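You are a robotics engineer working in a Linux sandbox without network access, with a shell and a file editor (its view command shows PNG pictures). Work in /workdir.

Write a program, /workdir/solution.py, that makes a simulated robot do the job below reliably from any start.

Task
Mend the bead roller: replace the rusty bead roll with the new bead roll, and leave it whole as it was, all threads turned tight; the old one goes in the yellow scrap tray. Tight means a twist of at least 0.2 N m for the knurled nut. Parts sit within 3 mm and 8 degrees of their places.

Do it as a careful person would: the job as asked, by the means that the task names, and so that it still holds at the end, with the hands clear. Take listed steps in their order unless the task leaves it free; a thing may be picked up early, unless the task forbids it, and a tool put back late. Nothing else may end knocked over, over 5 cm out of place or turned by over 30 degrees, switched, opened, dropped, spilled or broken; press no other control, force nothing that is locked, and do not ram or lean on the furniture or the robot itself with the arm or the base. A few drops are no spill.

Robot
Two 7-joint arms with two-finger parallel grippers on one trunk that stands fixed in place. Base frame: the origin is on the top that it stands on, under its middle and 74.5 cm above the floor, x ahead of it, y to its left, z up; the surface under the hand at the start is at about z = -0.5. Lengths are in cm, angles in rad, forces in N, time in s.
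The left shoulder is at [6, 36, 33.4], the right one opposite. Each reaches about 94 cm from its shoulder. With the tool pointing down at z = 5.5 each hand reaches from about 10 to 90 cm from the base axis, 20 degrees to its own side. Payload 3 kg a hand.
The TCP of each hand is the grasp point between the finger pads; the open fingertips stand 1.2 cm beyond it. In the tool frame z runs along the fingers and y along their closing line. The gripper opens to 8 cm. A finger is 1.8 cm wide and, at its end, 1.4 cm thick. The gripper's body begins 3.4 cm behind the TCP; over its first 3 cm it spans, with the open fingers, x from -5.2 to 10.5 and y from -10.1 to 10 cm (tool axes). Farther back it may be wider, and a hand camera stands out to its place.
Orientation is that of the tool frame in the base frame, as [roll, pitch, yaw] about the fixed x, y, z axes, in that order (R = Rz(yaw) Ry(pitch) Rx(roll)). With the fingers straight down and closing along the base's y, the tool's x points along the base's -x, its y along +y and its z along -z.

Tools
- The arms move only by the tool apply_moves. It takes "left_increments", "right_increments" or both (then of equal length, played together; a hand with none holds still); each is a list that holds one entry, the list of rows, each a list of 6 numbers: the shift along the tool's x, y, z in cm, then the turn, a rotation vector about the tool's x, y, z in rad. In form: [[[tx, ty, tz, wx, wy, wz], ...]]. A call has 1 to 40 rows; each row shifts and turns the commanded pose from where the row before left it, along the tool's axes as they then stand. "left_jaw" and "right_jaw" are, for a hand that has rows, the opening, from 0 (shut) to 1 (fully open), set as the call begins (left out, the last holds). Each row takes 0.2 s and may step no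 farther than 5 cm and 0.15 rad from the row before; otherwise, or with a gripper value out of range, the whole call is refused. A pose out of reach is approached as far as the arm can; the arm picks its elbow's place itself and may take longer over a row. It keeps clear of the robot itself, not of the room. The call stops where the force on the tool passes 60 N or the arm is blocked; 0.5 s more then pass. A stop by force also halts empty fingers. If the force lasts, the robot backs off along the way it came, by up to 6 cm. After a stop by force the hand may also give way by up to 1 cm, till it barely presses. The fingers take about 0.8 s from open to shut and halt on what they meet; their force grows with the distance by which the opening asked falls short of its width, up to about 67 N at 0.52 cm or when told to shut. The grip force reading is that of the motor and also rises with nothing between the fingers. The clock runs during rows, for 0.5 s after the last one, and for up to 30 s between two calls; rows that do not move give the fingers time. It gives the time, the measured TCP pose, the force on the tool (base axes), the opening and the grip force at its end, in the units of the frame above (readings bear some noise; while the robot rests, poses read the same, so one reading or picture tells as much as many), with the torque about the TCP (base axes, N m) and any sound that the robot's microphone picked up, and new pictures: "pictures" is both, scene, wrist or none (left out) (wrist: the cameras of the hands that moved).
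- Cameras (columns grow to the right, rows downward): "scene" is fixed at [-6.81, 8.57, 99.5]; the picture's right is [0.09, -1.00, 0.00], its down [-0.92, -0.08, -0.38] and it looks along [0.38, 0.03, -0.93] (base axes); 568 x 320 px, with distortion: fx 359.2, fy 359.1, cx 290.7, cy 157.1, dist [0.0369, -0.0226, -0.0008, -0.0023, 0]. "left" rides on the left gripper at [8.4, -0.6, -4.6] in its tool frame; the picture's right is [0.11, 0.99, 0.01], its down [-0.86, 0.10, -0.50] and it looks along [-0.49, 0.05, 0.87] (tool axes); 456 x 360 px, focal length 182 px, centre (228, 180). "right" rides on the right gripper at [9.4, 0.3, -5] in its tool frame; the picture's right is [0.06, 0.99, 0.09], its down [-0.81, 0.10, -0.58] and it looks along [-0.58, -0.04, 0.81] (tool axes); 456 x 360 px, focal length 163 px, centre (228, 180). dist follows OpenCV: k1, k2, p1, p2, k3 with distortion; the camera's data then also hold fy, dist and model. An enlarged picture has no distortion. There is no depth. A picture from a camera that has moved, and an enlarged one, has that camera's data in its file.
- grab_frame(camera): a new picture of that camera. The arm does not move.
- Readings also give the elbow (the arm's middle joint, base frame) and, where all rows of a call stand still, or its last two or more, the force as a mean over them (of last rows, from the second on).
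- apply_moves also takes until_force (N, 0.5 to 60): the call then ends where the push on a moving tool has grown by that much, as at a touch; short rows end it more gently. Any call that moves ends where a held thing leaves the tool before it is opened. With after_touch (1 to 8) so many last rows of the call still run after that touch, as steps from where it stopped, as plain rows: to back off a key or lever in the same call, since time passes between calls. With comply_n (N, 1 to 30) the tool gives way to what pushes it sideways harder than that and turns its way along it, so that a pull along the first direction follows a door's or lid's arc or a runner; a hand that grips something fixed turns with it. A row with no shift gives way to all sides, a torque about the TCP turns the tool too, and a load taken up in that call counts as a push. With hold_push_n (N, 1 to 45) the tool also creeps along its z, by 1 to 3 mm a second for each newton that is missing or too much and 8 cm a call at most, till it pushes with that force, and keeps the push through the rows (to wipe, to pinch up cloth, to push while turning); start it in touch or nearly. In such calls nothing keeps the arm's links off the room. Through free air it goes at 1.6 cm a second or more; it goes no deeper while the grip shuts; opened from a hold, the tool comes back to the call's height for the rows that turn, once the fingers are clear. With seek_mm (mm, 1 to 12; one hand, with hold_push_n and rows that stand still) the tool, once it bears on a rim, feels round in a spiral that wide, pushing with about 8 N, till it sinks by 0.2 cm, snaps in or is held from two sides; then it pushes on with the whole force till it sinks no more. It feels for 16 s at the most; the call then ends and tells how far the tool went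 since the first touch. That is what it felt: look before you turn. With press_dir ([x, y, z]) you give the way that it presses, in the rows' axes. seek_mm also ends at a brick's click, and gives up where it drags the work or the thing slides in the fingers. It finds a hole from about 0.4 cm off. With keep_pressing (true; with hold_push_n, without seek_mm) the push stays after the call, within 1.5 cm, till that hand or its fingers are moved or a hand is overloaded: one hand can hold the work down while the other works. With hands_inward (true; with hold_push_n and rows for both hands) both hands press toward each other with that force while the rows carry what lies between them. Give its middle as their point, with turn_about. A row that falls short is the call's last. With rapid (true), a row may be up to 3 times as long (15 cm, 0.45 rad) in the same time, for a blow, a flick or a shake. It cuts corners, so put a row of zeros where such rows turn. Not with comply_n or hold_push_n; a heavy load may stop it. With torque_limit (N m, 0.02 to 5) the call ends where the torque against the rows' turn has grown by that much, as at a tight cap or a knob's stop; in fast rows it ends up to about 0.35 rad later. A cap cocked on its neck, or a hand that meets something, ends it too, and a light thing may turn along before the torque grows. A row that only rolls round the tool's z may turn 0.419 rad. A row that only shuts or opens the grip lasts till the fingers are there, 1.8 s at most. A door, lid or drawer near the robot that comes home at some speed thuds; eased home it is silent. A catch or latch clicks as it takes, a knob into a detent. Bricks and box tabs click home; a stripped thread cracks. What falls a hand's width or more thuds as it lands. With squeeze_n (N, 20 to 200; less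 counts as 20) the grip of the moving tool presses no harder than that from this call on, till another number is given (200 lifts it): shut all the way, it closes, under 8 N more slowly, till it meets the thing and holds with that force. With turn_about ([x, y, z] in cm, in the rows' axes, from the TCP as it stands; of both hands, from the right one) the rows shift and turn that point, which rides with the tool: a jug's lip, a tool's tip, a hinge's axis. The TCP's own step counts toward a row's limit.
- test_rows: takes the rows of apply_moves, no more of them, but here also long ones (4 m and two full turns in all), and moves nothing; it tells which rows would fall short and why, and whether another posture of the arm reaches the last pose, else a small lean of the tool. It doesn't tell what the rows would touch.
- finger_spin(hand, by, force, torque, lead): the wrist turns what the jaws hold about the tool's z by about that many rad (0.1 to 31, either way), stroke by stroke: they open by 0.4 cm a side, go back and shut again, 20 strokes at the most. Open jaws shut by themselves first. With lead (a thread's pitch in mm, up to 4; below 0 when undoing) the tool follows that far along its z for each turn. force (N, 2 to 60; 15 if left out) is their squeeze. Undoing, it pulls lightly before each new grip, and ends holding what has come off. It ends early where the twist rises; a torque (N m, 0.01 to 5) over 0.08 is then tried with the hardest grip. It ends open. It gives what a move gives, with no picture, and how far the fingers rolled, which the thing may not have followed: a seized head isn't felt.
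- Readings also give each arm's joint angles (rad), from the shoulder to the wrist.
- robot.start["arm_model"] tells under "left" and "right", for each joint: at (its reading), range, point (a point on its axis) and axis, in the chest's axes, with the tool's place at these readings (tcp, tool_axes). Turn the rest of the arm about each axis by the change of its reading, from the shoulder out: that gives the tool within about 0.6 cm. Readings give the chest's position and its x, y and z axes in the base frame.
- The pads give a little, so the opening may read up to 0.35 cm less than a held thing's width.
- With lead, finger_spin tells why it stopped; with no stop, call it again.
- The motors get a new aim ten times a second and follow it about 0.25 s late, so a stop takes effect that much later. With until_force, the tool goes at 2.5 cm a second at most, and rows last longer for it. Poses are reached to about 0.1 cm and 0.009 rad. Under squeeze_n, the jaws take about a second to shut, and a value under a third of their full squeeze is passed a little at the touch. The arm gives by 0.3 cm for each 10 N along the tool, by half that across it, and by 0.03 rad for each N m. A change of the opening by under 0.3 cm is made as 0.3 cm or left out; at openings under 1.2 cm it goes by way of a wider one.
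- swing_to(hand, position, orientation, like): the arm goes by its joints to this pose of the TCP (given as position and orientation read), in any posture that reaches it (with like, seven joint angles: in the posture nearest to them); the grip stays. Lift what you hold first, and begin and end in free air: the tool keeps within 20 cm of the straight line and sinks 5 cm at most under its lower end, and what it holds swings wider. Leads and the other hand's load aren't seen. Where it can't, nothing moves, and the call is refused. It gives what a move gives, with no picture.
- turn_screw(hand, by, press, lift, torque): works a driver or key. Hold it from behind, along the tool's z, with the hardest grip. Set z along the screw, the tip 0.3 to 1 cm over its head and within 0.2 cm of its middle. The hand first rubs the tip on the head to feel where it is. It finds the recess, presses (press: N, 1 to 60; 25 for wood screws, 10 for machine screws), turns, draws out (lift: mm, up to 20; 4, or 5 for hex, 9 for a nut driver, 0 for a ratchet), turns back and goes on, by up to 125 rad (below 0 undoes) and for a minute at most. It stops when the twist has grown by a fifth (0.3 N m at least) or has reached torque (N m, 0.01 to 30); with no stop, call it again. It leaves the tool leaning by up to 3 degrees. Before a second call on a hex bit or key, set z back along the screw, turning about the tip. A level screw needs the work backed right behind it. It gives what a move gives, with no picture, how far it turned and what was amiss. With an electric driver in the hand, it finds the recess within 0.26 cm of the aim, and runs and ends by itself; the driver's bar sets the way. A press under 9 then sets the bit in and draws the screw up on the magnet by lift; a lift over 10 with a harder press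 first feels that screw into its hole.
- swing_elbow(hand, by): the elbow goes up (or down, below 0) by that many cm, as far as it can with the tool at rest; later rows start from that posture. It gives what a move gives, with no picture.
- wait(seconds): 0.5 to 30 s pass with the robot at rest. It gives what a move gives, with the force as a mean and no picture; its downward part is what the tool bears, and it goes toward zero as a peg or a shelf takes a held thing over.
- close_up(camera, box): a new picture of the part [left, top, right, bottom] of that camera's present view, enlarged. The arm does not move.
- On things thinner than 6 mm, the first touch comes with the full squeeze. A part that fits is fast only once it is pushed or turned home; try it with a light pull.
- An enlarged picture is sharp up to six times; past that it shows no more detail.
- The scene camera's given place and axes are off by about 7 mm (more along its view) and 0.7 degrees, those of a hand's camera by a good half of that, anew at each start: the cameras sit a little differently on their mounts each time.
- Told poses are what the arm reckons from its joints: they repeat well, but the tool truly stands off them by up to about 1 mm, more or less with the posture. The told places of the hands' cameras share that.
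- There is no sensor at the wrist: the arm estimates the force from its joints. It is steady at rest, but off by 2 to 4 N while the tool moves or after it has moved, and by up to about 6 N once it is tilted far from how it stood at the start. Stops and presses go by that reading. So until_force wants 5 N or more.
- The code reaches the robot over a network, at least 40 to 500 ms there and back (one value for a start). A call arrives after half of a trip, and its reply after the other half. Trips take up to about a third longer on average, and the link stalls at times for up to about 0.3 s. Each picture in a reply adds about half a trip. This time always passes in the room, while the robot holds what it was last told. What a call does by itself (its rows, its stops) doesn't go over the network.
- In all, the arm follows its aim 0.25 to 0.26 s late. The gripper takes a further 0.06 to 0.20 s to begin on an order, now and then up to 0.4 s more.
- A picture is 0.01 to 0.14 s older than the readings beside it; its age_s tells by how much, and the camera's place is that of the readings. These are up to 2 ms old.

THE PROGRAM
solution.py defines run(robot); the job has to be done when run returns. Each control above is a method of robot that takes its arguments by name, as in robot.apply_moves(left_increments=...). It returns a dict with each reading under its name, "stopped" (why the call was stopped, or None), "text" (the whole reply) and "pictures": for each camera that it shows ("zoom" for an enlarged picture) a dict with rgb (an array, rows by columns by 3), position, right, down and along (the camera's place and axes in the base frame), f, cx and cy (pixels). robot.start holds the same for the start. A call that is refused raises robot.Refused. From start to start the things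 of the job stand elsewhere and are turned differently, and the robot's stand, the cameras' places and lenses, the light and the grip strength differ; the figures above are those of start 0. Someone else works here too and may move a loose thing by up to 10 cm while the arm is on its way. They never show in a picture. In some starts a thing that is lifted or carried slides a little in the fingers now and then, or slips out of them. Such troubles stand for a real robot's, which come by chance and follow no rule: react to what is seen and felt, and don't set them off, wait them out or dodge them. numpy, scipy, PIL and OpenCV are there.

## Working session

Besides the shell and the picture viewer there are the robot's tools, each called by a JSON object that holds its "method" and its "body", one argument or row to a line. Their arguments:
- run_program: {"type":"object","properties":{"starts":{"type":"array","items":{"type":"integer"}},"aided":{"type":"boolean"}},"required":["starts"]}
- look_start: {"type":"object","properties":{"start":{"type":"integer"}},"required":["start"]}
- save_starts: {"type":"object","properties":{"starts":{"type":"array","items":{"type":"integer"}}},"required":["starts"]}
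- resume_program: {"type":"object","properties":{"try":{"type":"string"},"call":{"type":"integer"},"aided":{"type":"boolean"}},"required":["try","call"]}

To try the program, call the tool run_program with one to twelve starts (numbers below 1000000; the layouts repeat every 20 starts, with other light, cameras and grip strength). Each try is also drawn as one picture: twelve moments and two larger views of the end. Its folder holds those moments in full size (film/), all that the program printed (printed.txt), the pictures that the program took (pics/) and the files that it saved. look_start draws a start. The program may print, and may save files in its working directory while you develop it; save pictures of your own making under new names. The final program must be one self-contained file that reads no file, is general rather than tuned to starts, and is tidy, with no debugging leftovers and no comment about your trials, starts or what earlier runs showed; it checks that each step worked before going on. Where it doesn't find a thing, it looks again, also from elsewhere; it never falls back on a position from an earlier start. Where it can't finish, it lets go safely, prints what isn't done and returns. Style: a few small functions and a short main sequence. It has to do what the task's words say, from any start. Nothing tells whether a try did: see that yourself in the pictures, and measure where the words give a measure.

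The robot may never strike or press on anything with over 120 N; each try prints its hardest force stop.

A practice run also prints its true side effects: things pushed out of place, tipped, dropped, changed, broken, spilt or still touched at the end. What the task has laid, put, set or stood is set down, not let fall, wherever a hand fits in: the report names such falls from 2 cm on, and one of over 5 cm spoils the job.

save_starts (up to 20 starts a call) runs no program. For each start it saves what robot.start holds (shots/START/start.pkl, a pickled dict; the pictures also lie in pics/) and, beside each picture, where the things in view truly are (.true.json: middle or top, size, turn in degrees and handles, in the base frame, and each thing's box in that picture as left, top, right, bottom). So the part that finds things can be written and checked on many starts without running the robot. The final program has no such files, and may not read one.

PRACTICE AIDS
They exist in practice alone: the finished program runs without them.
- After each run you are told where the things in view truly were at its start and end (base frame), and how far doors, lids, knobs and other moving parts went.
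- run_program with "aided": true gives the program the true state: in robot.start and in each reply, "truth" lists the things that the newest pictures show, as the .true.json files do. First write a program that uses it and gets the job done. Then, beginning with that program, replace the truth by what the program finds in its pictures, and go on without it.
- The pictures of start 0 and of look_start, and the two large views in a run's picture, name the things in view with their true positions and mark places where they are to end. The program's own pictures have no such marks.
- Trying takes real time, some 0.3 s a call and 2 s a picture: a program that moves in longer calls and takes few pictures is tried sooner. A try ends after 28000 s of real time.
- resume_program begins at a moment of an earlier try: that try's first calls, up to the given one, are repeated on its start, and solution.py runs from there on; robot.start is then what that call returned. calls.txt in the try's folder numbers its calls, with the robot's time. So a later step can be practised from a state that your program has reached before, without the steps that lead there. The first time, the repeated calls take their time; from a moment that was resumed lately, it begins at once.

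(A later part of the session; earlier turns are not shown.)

```bash
cd /workdir && ls dev dev/src && wc -l dev/src/*.py && awk 'length>120{print FILENAME": "FNR}' dev/src/*.py; cat dev/dry.py
```

```text
dev:
base.py
build.py
calib.py
cases.py
collect.py
data.py
debug.py
drops.py
dry.py
dryall.sh
edit.py
errs.py
frame.py
geom.py
grab.py
ins.py
leant.py
lg.py
merits.py
mont.py
monte.py
moved.py
offline.py
only_survey.py
reach.py
replay.py
src
src_v1
src_v2
src_v3
src_v4
src_v5
src_v6
state.py
torque.py
truths.py
tune.py
turns.py
tw.py
txt.py
util.py
v_arm0.py
v_core.py
views.py

dev/src:
1_shapes.py
2_pictures.py
3_arm.py
4_scene.py
5_moves.py
6_steps.py
  307 dev/src/1_shapes.py
  206 dev/src/2_pictures.py
  125 dev/src/3_arm.py
  225 dev/src/4_scene.py
  174 dev/src/5_moves.py
  549 dev/src/6_steps.py
 1586 total
"""dry.py OUT RUN...: survey from the tape, then a purely kinematic robot (no vision) to smoke-test the planning"""
import sys; sys.path.insert(0,'/workdir/dev')
import offline, numpy as np, re, types
from scipy.spatial.transform import Rotation
class Kin:
    class Refused(Exception): pass
    def __init__(s,S,scene):
        s.S=S; s.scene=scene; s.start={}; s.T={a.name:a.pose.copy() for a in scene.arms}; s.w={a.name:a.opening for a in scene.arms}; s.t=0; s.worst=[]
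    def apply_moves(s,**kw):
        S=s.S; h='left' if 'left_increments' in kw else 'right'; arm=s.scene.arms[h=='left']; stopped=None
        if h+'_jaw' in kw: s.w[h]=8*kw[h+'_jaw'] or 2.8
        for r in kw[h+'_increments'][0]:
            assert all(isinstance(v,(int,float)) for v in r), r
            assert S.norm(r[:3])<=5 and (S.norm(r[3:])<=0.15 or S.norm(r[3:5])==0 and abs(r[5])<=.4191), r
            s.T[h]=s.T[h]@S.pose(r[:3],r[3:]); s.t+=.2
            if 'until_force' not in kw and S.norm(r[:3])>2.1:
                s.worst.append((round(float(s.scene.clearance(S.apply(s.T[h],S.hand_points(s.w[h],arm.load)),[arm.load])),2),round(float(arm.strain(s.T[h])),2),S._D['calls']))
        out=dict(clock=s.t,stopped=stopped,text='')
        for n,T in s.T.items(): out.update({n+'_position':T[:3,3].copy(),n+'_orientation':Rotation.from_matrix(T[:3,:3]).as_euler('xyz'),n+'_gripper_width':s.w[n],n+'_joint angles':[0]*7,n+'_elbow':[0,0,60],n+'_ft_force':[0]*3,n+'_moment':[0]*3})
        return out
def setup(run,out):
    S=offline.module(out=out); tape=offline.Tape(run); scene=S.Scene(S._Robot(tape)); travel=S.travel
    def taped(scene,arm,goal,**k):
        while tape.recs[tape.n+1][0] in('apply_moves','swing_to'):
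            if tape.recs[tape.n+1][0]=='swing_to': tape.n+=1
            else: arm.play([S.STILL])
    S.travel=taped; parts=S.survey(scene); S.travel=travel
    lower=S.lower; S.lower=lambda arm,hand,beyond=0: lower(arm,hand,0)
    kin=Kin(S,scene)
    for a in scene.arms: a.robot=S._Robot(kin)
    S.Arm.look=lambda self,points=None: types.SimpleNamespace(arm=self)
    S.Scene.measure=lambda *a,**k: 1.3
    S.holds_fast=lambda arm: bool(arm.load) or arm.pose[2,3]>(scene.seat(parts[0][0])@parts[0][0].grips[0])[2,3]+.7
    S.twist_home=lambda *a: True
    S.survey=lambda scene: parts
    return S,scene,parts,kin
if __name__=='__main__':
    for run in sys.argv[2:]:
        try: S,scene,parts,kin=setup(run,sys.argv[1])
        except offline.End as e: print(run,e); continue
        spots=[]; f=S.put_on_mat
        def p(scene,arm,**k):
            part=arm.load; f(scene,arm,**k); spots.append('%s%s'%(part.name[:3],S.place(part.pose)[:2].round().astype(int)))
        S.put_on_mat=p
        S.mend(scene,[]); S.withdraw(scene)
        g=re.findall(r'grip (\S+) (\w).*\n.*reach_for',open('log.txt').read())
        print(run,' '.join(a+b for a,b in g),'|',*spots,'| clear',min(kin.worst),'strain',max(kin.worst,key=lambda w:w[1]))
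```

```bash
cd /workdir && cat dev/src/6_steps.py
```

```text
# ---------------------------------------------------------------- taking and putting

SLACK = 1.2
YAWS = np.arange(24) * np.pi / 12
PITCHES = np.linspace(-0.575, 0.925, 13)
APPROACH = [pose((0, 0, -by)) for by in (0, 3.5, 7)]
ELBOW_ROOM = [pose(shift) for shift in box(0.7, 0.7, [0])]
TOO_HARD = 30


def best_way(scene, arm, ways, part, prices, shut=False):
    """The cost and the index of the easiest way for a hand at the part. A way is the poses that need room."""
    points, hands = hand_points(0 if shut else part.width + SLACK, arm.load), ways[:, 0]
    prices = prices + 10 * arm.strain(ways).max(axis=1) ** 2 + 0.1 * abs(arm.twist(hands)) + 1e4 * (lean(hands) > 1)
    prices += 3 * (14 - scene.leaflet.gaps(arm.forearm(hands)).min(axis=1)).clip(0)
    return cheapest(prices, lambda n: TOO_HARD * crowding(scene, apply(ways[n], points), 0.15, part)
                    + 15 * crowding(scene, apply(ways[n], HAND_SKIN), 1, part))


def best_arm(scene, ways, part, prices, shut=False):
    """The cost and the index of the easiest of the ways for either arm, and that arm."""
    options = [(*best_way(scene, arm, ways, part, prices + arm.side, shut), arm) for arm in scene.arms]
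    return min(options, key=lambda option: option[0])


def choose_grip(scene, part, goal=None, twist=None, grips=None):
    """The cost, the arm and the grip that best suit the part where it is and, if there is one, at the goal."""
    best = np.inf, None, None
    for arm, grip in itertools.product(scene.arms, grips or part.grips):
        here = part.pose @ part.turns @ grip
        prices = 10 * lean(here) ** 2 + abs(grip[0, 3]) + 1 + arm.side
        if twist is not None:
            prices += 8 * abs(arm.twist(here) - twist)
        if min(prices + 10 * arm.strain(here) ** 2) < best[0]:
            cost, n = best_way(scene, arm, here[:, None] @ APPROACH, part, prices)
            if goal is not None and cost < best[0]:
                there = raised(goal, 0.3) @ part.turns @ grip
                cost += best_way(scene, arm, there[:, None] @ APPROACH, part, 10 * lean(there) ** 2)[0]
            best = min(best, (cost, arm, part.turns[n] @ grip), key=lambda option: option[0])
    return best


def reach_for(scene, part, cost, arm, grip):
    """Brings the open hand round the part, looking at it on the way."""
    if cost > 2 * TOO_HARD:
        part.lose()
        raise Trouble(f"no hand can get at the {part.name}")
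    near = [thing for thing in scene.stands if thing.gaps(apply(part.pose, part.skin)).min() < 2.5]
    travel(scene, arm, drawn_back(part.pose @ grip, 7), opening=part.width + SLACK)
    for way in ((6, 5, 4, 3), (2.4, 1.8, 1.3, 0.9, 0.55, 0.3, 0.12, 0)):
        check(scene, *near, part)
        hands = [drawn_back(part.pose @ grip, by) for by in way]
        arm.follow(hands, until_force=9)
        if norm(place(arm.pose) - place(hands[-1])) > 0.5:
            arm.move(drawn_back(arm.pose, 5))
            arm.beyond_reach.append(hands[-1])
            if scene.tray in near:
                scene.tray.lose()
            raise Trouble(f"the hand met something on its way to the {part.name}")


def let_go(arm, part):
    arm.follow([arm.pose, drawn_back(arm.pose, 2), drawn_back(arm.pose, 4)], opening=part.width + SLACK)


def shut_on(arm, part, rows=(), squeeze=None, **options):
    """Shuts the jaws on the part and runs the rows."""
    arm.play([STILL, *rows], opening=0, squeeze_n=squeeze or part.squeeze, **options)
    if arm.opening < 0.4:
        let_go(arm, part)
        part.lose()
        raise Trouble(f"the fingers missed the {part.name}")


def lift(arm, part, grip):
    """Draws up the part that the jaws have shut on, and so lined up between them."""
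    miss = place(inv(arm.pose) @ part.pose @ grip)
    arm.load, part.carrier, part.local = part, arm, pose(miss * (1, 0, 1)) @ inv(grip)
    if not arm.move(raised(arm.pose, part.depth + 0.5), stride=0.5, until_force=15):
        let_go(arm, arm.unload())
        part.lose()
        raise Trouble(f"the {part.name} does not come free")


def pick_up(scene, part, cost, arm, grip):
    reach_for(scene, part, cost, arm, grip)
    shut_on(arm, part)
    lift(arm, part, grip)
    confirm(scene, part, arm.look())
    return arm


def take(scene, part, goal):
    """Gives the arm that holds the part fit for the goal. A part that lies badly for that is first laid elsewhere."""
    if isinstance(part.carrier, Arm):
        return part.carrier
    if not (part.carrier or part.small) and choose_grip(scene, part, goal)[0] > TOO_HARD / 3:
        put_on_mat(scene, pick_up(scene, part, *choose_grip(scene, part)))
    return pick_up(scene, part, *choose_grip(scene, part, goal))


def lower(arm, hand, beyond=0.6):
    """Lowers the hand to that pose, or so far beyond, till it feels a touch. Gives how high over it that is."""
    height = arm.pose[2, 3] - hand[2, 3] - 0.2
    heights = [*np.arange(height, 0.5, -0.3), *np.arange(min(height, 0.4), -0.7, -0.12)]
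    arm.follow([raised(hand, h) for h in heights if h > -beyond] + [raised(hand, -beyond)], until_force=6)
    return arm.pose[2, 3] - hand[2, 3]


def headroom(part, hands):
    """How far hands that open round the part may sink from these poses before they come too near a floor at zero."""
    return np.minimum(apply(hands, hand_points(part.width + SLACK))[..., 2].min(axis=-1) - 0.1,
                      apply(hands, HAND_SKIN)[..., 2].min(axis=-1) - 0.4)


def lies_in_hand(arm):
    """How the held part may be set down: upright, or else as it hangs now or from an upright hand."""
    part = arm.load
    return ([lie for lie in part.lies[0] @ part.turns if lie[0, 0] > 0.99 and lean(lie @ inv(part.local)) < 0.7]
            or [part.resting(hand @ part.local) for hand in (arm.pose, pointing((0, 0, 0), 0))])


def release(scene, arm):
    """Lets go of the part, and looks how it has come to lie."""
    part = arm.unload()
    let_go(arm, part)
    settled = min(part.pose @ part.turns, key=tilt)
    if tilt(settled) < 0.5:
        part.put(level(scene.floor(apply(settled, [part.middle]))[0], heading(settled)) @ part.lies[0])
    if confirm(scene, part, arm.look()) < 1.1:
        find(scene, part)


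def set_down(scene, arm, spots, prices, stands=(), lies=None, swings=(pose(),)):
    """Sets the held part down on the best of the spots."""
    part, lies = arm.load, np.array(lies or lies_in_hand(arm))
    goals = np.vstack([spread(spots, YAWS, lie) for lie in lies])
    hands = raised(goals, 0.8) @ inv(part.local)
    falls = 0.3 * apply(lies, [part.middle])[:, 0, 2] - headroom(part, lies @ inv(part.local)).clip(None, 0)
    prices = np.repeat(prices + 10 * falls[:, None], len(YAWS))
    prices += 10 * lean(hands) ** 2 + abs(arm.twist(hands) - arm.twist(arm.pose))
    ways = np.hstack([hands[:, None] @ swings, ELBOW_ROOM @ hands[:, None]])
    goal = goals[best_way(scene, arm, ways, part, prices)[1]]
    travel(scene, arm, raised(goal, 4.5) @ inv(part.local))
    if stands:
        check(scene, *stands)
    confirm(scene, part, arm.look())
    hand = goal @ inv(part.local)
    beyond = min(0.6, headroom(part, part.resting(goal) @ inv(part.local)))
    if lean(hand) > 1.1 or not arm.move(raised(hand, 2), until_force=9) or lower(arm, hand, beyond) > 1.5:
        arm.beyond_reach.append(hand)
        raise Trouble(f"the {part.name} cannot be set down there")
    release(scene, arm)


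def cramp(scene, part, spots):
    """For each of the spots, how far the room round it falls short of what a hand needs at the part."""
    return sum((part.span / 2 + min(4.3 + np.ptp(thing.corners[:, 2]) / 4, 11) - thing.gaps(spots)).clip(0) ** 2 / 3
               for thing in scene.known([part]))


def put_on_mat(scene, arm, **how):
    """Lays the held part on the bare mat, close by, within easy reach and with room round it."""
    part = arm.load
    free = (TABLE % 3 == 0).all(axis=1) & (scene.room > min(part.span / 2 + 2, scene.room.max() - 2.5))
    spots = TABLE[free] + (0, 0, scene.height)
    prices = (0.25 * norm(spots - place(arm.pose)) + 0.7 * (part.span / 2 + 7 - scene.room[free]).clip(0)
              + 20 * arm.strain(arm.upright_at(spots)) + cramp(scene, part, spots))
    set_down(scene, arm, spots, prices, **how)


# ---------------------------------------------------------------- parts that have fallen

def sections(part):
    """The middle and the points of a small part, or of each of a few cuts across a long one."""
    for along in box([0] if part.small else (0, -2, 2, -5, 5), [0], [0]):
        yield apply(part.pose, part.middle + along), apply(part.pose, part.points * (part.small, 1, 1) + along)


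def leaning_grips(part):
    """Hand poses at each of the PITCHES that close across the part, however it lies."""
    axes = np.vstack([(part.pose @ turn)[:3, :3].T for turn in part.turns]) if part.small else [
        unit(np.cross(part.pose[:3, 0], (0, 0, 1)))]
    yaws = {round(np.arctan2(y, x) + side * np.pi / 2, 2) for x, y, z in axes if abs(z) < 0.6 for side in (-1, 1)}
    yaws.update(YAWS if part.small else ())
    hands = []
    for middle, section in sections(part):
        for yaw, pitch, gap in itertools.product(yaws, PITCHES, (0.25, 0.75)[:1 + (np.ptp(section[:, 2]) > 1.7)]):
            height = section[:, 2].min() + gap + (TIP - PAD) * np.cos(pitch) + 0.85 * abs(np.sin(pitch))
            hands.append(drawn_back(pointing((*middle[:2], height), yaw, pitch), PAD))
    return np.array(hands)


def way_out(scene, part):
    """The shifts, from none on, along the clear straight way that leaves the part with the most room."""
    body, middle = apply(raised(part.pose, 0.3), part.skin), apply(part.pose, part.middle)
    shifts = upright([(0, far) for far in (4, 7, 10)])
    ways = np.array([[pose(t * shift) for t in np.linspace(0, 1, 5)] for shift in shifts])
    prices = cramp(scene, part, middle + shifts) + 10 * (scene.table.distance(middle + shifts) + 6).clip(0)
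    return ways[cheapest(prices + 0.2 * norm(shifts),
                         lambda n: TOO_HARD * crowding(scene, apply(ways[n, 1:], body), 0.2, part))[1]]


def dragging_hands(part, ahead):
    """Hand poses, with their prices, that set the shut fingers behind the part or else press them on its top."""
    for n, (middle, section) in enumerate(sections(part)):
        top = np.append(middle[:2], section[:, 2].max() - 0.7)
        tips = middle - ahead * (2 + max((middle - section) @ ahead)), top - 1.4 * ahead, top + 0.7 * ahead
        for (k, tip), yaw, pitch in itertools.product(enumerate(tips), YAWS, np.arange(-2, 4) / 4):
            yield pointing(tip, yaw, pitch) @ pose((0.85 * np.sign(pitch), 0, -TIP)), 2 * n + 3 * k + 8 * pitch ** 2


def drag_out(scene, part):
    """Slides a part that no hand can take into the open."""
    way = way_out(scene, part)
    hands, prices = map(np.array, zip(*dragging_hands(part, unit(place(way[-1])))))
    cost, n, arm = best_arm(scene, way @ hands[:, None], part, prices, shut=True)
    if cost > 2 * TOO_HARD:
        part.lose()
        raise Trouble(f"no hand can get at the {part.name}")
    travel(scene, arm, drawn_back(raised(hands[n], 1.3), 6), opening=0)
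    check(scene, part)
    arm.move(raised(hands[n], 1.3), stride=0.3, until_force=9)
    start = hands[n] if arm.move(hands[n], stride=0.08, until_force=6) else raised(arm.pose, -0.35)
    arm.follow([start, *arm.path(start, way[-1] @ start, stride=0.3)], until_force=25)
    arm.move(drawn_back(arm.pose, 4), stride=1)
    part.lose()


def turn_over(scene, part):
    """Takes a fallen part as best it can, and sets it on the mat as nearly upright as the hand's leaning allows."""
    hands = leaning_grips(part)
    ends = np.array([pointing((0, 0, 0), 0, pitch) for pitch in PITCHES]
                    + [pose(turn=(np.pi + roll, 0, 0)) for roll in (-0.35, 0.35)])
    held = inv(hands) @ part.pose
    points, axes, ups = apply(held, part.points), (held[:, None] @ part.turns)[..., :3, :3], ends[:, 2, :3].T
    tilts = np.arccos((axes[..., 2] @ ups).max(axis=1).clip(-1, 1))
    gaps = ((points @ ups).min(axis=1) - headroom(part, ends)).clip(0)
    outcomes = np.interp(tilts, (0, 0.4, 0.6, 1.7 if part.small else 1.2, np.pi), (0, 5, 19, 22, 120))
    outcomes += 10 * gaps + 0.4 * lean(ends)
    askew = np.arccos(abs(axes[..., 1, :]).max(axis=(1, 2)).clip(0, 1))
    too_wide = (abs(points[..., 1]).max(axis=1) + 0.15 - (part.width + SLACK) / 2).clip(0)
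    prices = outcomes.min(axis=1) + 15 * askew + 100 * too_wide + 2 * lean(hands) + norm(points.mean(axis=1)) ** 1.6
    cost, n, arm = best_arm(scene, hands[:, None] @ APPROACH, part, prices)
    end = outcomes[n].argmin()
    if cost - outcomes[n, end] > TOO_HARD:
        return drag_out(scene, part)
    pick_up(scene, part, cost - prices[n], arm, inv(held[n]))
    swings = [pose(), *inv(ends[end]) @ ends[1:-2:5]] if tilts[n, end] > 0.4 else [pose()]
    put_on_mat(scene, arm, lies=[part.resting(ends[end] @ part.local)], swings=swings)


def scrapped(scene, part):
    """Whether the part is the rusty roll, and lies in the tray."""
    ends = apply(inv(scene.tray.pose) @ raised(part.pose, -1), box(5, [0], [0]))
    return part.colour == "rust" and scene.tray.bounds.distance(ends).max() < 0


def set_right(scene, part):
    """Sees to it that a loose part is found, and that it lies upright where a hand can take it."""
    for _ in range(8):
        if part.lost:
            find(scene, part)
        upright = tilt(part.pose @ part.turns).min() < 0.2
        if part.carrier or scrapped(scene, part) or upright and choose_grip(scene, part)[0] < TOO_HARD:
            return
        turn_over(scene, part)
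    raise Trouble(f"the {part.name} does not stay upright")


# ---------------------------------------------------------------- the steps of the job

STROKE, TIGHT, FIRMLY = 3.77, 0.2, 1.2
# How the hand shifts its aim, in its own axes, after each time that a part has missed its seat.
NUDGES = [(x, y, 0) for x, y in ((0, 0), (0.1, 0), (-0.1, 0), (0, 0.1), (0, -0.1), (0.2, 0), (-0.2, 0), (0, 0))]


def lay_aside(scene, part):
    if part.carrier or scene.frame.gaps(apply(part.pose, part.skin)).min() < 1:
        put_on_mat(scene, take(scene, part, scene.seat(part)))


def scrap(scene, roll):
    if scrapped(scene, roll) and choose_grip(scene, roll)[0] > TOO_HARD / 3:
        return
    tray = scene.tray
    arm = take(scene, roll, raised(tray.pose, 4))
    spots = scene.floor(apply(tray.pose, box((-2, 0, 2), (-1.5, 0, 1.5), [0])))
    set_down(scene, arm, spots, norm(spots - place(tray.pose)), [tray])
    if not scrapped(scene, roll):
        raise Trouble("the rusty roll does not lie in the tray")


def guide_in(scene, arm, part, stop=0.0, twist=None):
    """Lowers the held part to that height over its seat, by sight and then by touch. Tells whether it stops there."""
    def hand_at(height):
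        return raised(scene.seat(part) @ turn, height) @ inv(part.local)

    hands = raised(scene.seat(part), stop) @ part.turns @ inv(part.local)
    off_twist = 0 if twist is None else 8 * abs(arm.twist(hands) - twist)
    turn = part.turns[best_way(scene, arm, hands[:, None], part, 10 * lean(hands) ** 2 + off_twist)[1]]
    travel(scene, arm, hand_at(part.depth + 3.5))
    for height in (1.3, 0.5):
        check(scene, scene.frame, part)
        arm.move(hand_at(part.depth + height), stride=0.5, until_force=9)
    check(scene, scene.frame)
    for _ in range(3):
        height = lower(arm, hand_at(stop) @ pose(NUDGES[part.misses]))
        if not 0.3 < height < part.depth - 1:
            break
    part.misses += abs(height) > 0.4
    return abs(height) <= 0.4


def check_seated(scene, part):
    check(scene, scene.frame, part)
    if abs(scene.over_seat(part)) > 0.3:
        raise Trouble(f"the {part.name} is not in its seat")


def fit(scene, part):
    if part.carrier is scene.frame and abs(scene.over_seat(part)) < 0.2:
        return
    arm = take(scene, part, scene.seat(part))
    if not guide_in(scene, arm, part):
        arm.move(raised(arm.pose, part.depth + 1), stride=0.5)
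        raise Trouble(f"the {part.name} has not gone home")
    let_go(arm, arm.unload(scene.frame))
    check_seated(scene, part)


def turning(angle, step=0.419, lead=PITCH):
    """Rows that roll the hand by that angle, tightening if it is positive, and follow the thread."""
    n = int(np.ceil(abs(angle) / step))
    return [[0, 0, lead * angle / n / (2 * np.pi), 0, 0, angle / n]] * n


def pressing(depth):
    """Rows that bear down on the nut, which keeps the roller from turning along, or that let up again."""
    return [STILL] * 2 + [[0, 0, depth / 8, 0, 0, 0]] * 8


def stroke(arm, nut, rows, **options):
    """Grips the nut and turns it, and keeps count of its height."""
    before = arm.twist(arm.pose)
    shut_on(arm, nut, rows, **options)
    nut.local = raised(nut.local, (arm.twist(arm.pose) - before) * PITCH / (2 * np.pi))


def swing_back(arm, nut, twist):
    """Opens the jaws, and takes the hand back to that twist and to the height at which it grips the nut."""
    sunk = float((nut.pose @ nut.grips[0] - arm.pose)[2, 3])
    rows = [STILL, [0, 0, -sunk * (abs(sunk) > 0.12), 0, 0, 0]] + turning(float(arm.twist(arm.pose) - twist), lead=0)
    arm.play(rows, opening=nut.width + SLACK)


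def holds_fast(arm):
    """Tries what the jaws hold with a light pull."""
    before = arm.pose[2, 3]
    arm.play([[0, 0, -0.3, 0, 0, 0]])
    if arm.pose[2, 3] - before > 0.15:
        return False
    arm.play([[0, 0, 0.3, 0, 0, 0]])
    return True


def unscrew(scene, nut):
    cost, arm, grip = choose_grip(scene, nut, twist=-STROKE / 2)
    reach_for(scene, nut, cost, arm, grip)
    for _ in range(3 if (nut.local - nut.seat)[2, 3] < nut.depth - 0.25 else 0):
        stroke(arm, nut, pressing(FIRMLY) + turning(-STROKE / 6, 0.07) + pressing(-FIRMLY), squeeze=200)
        if not arm.stopped:
            break
    for n in range(18):
        swing_back(arm, nut, -STROKE / 2)
        if n == 0:
            check(scene, scene.frame)
        stroke(arm, nut, turning(-STROKE))
        if (n >= 5 or scene.over_seat(nut) > nut.depth) and not holds_fast(arm):
            nut.put(arm.pose @ inv(grip))
            return lift(arm, nut, grip)
    let_go(arm, nut)
    raise Trouble("the knurled nut does not come off")


def take_off(scene, nut):
    if nut.carrier is scene.frame:
        unscrew(scene, nut)
    lay_aside(scene, nut)


def start_thread(scene, nut):
    arm = take(scene, nut, scene.seat(nut))
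    on_stud = guide_in(scene, arm, nut, nut.depth, STROKE / 2)
    if on_stud:
        onto_stud = [0, 0, float(max(0, (nut.pose - scene.seat(nut))[2, 3] - nut.depth) + 0.1), 0, 0, 0]
        arm.play([onto_stud] + turning(STROKE), turn_about=place(nut.local).tolist())
    if not on_stud or not holds_fast(arm):
        arm.move(raised(arm.pose, 2))
        raise Trouble("the knurled nut has not caught its thread")
    let_go(arm, arm.unload(scene.frame))
    nut.local = raised(nut.seat, nut.depth - 0.15)


def twist_home(scene, arm, nut, felt):
    """One stroke in small steps. Tells whether the nut gets tight: it resists, or the pressed roller turns along."""
    stood, roller = scene.frame.pose, [thing for thing in scene.known() if thing.colour == scene.frame.colour]
    shut_on(arm, nut, pressing(FIRMLY), squeeze=200)
    for row in turning(STROKE, 0.2):
        if arm.stopped or not arm.play([row]):
            return False
        felt.append(arm.torque)
        scene.snap([arm.look()], roller, place(nut.pose), np.linspace(-0.3, 0.3, 5), np.linspace(-0.25, 0.1, 36))
        turns_along = heading(inv(stood) @ scene.frame.pose) < -0.05
        resists = np.mean(felt[-2:]) - np.percentile(felt, 25) > 1.65 * TIGHT
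        if turns_along or resists:
            break
    arm.play(([] if turns_along else turning(0.1, 0.04)) + pressing(-FIRMLY))
    return turns_along or resists


def screw_on(scene, nut):
    """Runs the nut nearly down with a light grip, and tightens it with a hard one."""
    if nut.carrier is not scene.frame:
        start_thread(scene, nut)
    cost, arm, grip = choose_grip(scene, nut, twist=STROKE / 2)
    reach_for(scene, nut, cost, arm, grip)
    for _ in range(14):
        angle = min(STROKE, ((nut.local - nut.seat)[2, 3] - 0.16) * 2 * np.pi / PITCH)
        if angle > 0.5:
            stroke(arm, nut, turning(float(angle)), squeeze=20, torque_limit=0.3)
            swing_back(arm, nut, STROKE / 2)
    felt = []
    for _ in range(6):
        if twist_home(scene, arm, nut, felt):
            let_go(arm, nut)
            return check_seated(scene, nut)
        swing_back(arm, nut, STROKE / 2)
    let_go(arm, nut)
    raise Trouble("the knurled nut does not get tight")


def slide_roller(scene, bar, goal):
    """Takes most of the roller's weight by its bar and slides it to the goal, unless it stands about there."""
    def astray():
        return norm(apply(goal, frame.corners) - apply(frame.pose, frame.corners)).max()

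    frame = scene.frame
    if astray() < 1.5:
        return
    grips = [pose((x, 0, 0)) @ grip for x in (0, -3, 3) for grip in bar.grips]
    cost, arm, grip = choose_grip(scene, bar, grips=grips)
    reach_for(scene, bar, cost, arm, grip)
    shut_on(arm, bar, squeeze=200)
    frame.put(frame.pose, arm)
    way = arm.path(arm.pose, goal @ inv(frame.local), stride=0.3)
    arm.follow([raised(hand, 0.4) for hand in [arm.pose, *way]] + way[-1:], until_force=50)
    frame.put(level((*frame.pose[:2, 3], scene.height), heading(frame.pose)))
    let_go(arm, bar)
    check(scene, frame)
    if astray() > 1.5:
        raise Trouble("the bead roller has not slid all the way")


def bring_within_reach(scene, bar):
    """If a nut is too near the foot of an arm to be turned, slides the roller a little way over the bare mat."""
    frame, steps = scene.frame, np.arange(-10, 11, 2)
    shifts = box(steps, steps, [0])
    goals = scene.home @ spread(shifts, [0], pose())
    prices = 0.5 * norm(shifts * (1, 1.5, 0)) + 4 * shifts.any(axis=1)
    for spots in apply(goals, box(0.4 * frame.span, [0], [11])).swapaxes(0, 1):
        prices += 30 * np.min([arm.strain(arm.upright_at(spots)) for arm in scene.arms], axis=0) ** 2
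    others = [thing for thing in scene.known([frame]) if thing.carrier is not frame]
    with_hand = np.vstack([frame.skin] + mirrored([upright([(14, 11)], 0.4 * frame.span)]))
    _, best = cheapest(prices, lambda n: shifts[n].any() * sum(
        10 * max(0, 3 - thing.gaps(apply(goals[n], with_hand)).min()) for thing in others))
    slide_roller(scene, bar, goals[best])


def put_back(scene, bar):
    slide_roller(scene, bar, scene.home)


def attempt(step, scene, *parts):
    """Does a step. If it goes wrong, the hand is emptied and the step begins anew from what is then seen."""
    for failures in range(8):
        if failures % 4 == 0:
            for arm in scene.arms:
                arm.beyond_reach.clear()
        try:
            if failures and scene.at_work.load:
                put_on_mat(scene, scene.at_work)
            for thing in (scene.frame, scene.tray):
                if thing.lost and step not in (overlook, withdraw):
                    find(scene, thing)
            for part in parts:
                set_right(scene, part)
            return step(scene, *parts)
        except (Trouble, scene.at_work.robot.Refused) as trouble:
            if failures == 7:
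                raise
            print(f"Trying again: {trouble}.")


def survey(scene):
    """Finds everything on the table, and gives the parts."""
    views = attempt(overlook, scene)
    nuts, bar, keepers, old, new = make_parts(attempt(size_up, scene))
    for part in (*nuts, bar, *keepers, old):
        part.put(scene.seat(part), scene.frame)
    scene.things += [*nuts, bar, *keepers, old, new]
    if not scene.recognise(views, new, list(scene.guesses(views, new)), LOOSE):
        find(scene, new)
    return nuts, bar, keepers, old, new


def withdraw(scene):
    """Sets down what a hand may still hold, and takes it clear of the work."""
    arm = scene.at_work
    if arm.load:
        put_on_mat(scene, arm)
    travel(scene, scene.at_work, scene.at_work.lookouts[0])


def mend(scene, steps):
    """Lists the steps, and strikes each off when it is done."""
    nuts, bar, keepers, old, new = survey(scene)
    steps += [(bring_within_reach, bar)] + [(take_off, nut) for nut in nuts]
    steps += [(lay_aside, part) for part in (bar, *keepers)] + [(scrap, old)]
    steps += [(fit, part) for part in (new, *keepers, bar)] + [(screw_on, nut) for nut in nuts] + [(put_back, bar)]
    while steps:
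        attempt(steps[0][0], scene, steps[0][1])
        del steps[0]


def run(robot):
    scene, steps = Scene(robot), []
    try:
        mend(scene, steps)
        print("The bead roller is mended.")
    except Exception as trouble:
        left = ", ".join(f"{step.__name__.replace('_', ' ')} ({part.name})" for step, part in steps)
        print(f"Giving up: {trouble}. Not done: {left or 'the whole job'}.")
    try:
        attempt(withdraw, scene)
    except Exception as trouble:
        print(f"The hands are not clear: {trouble}.")
```

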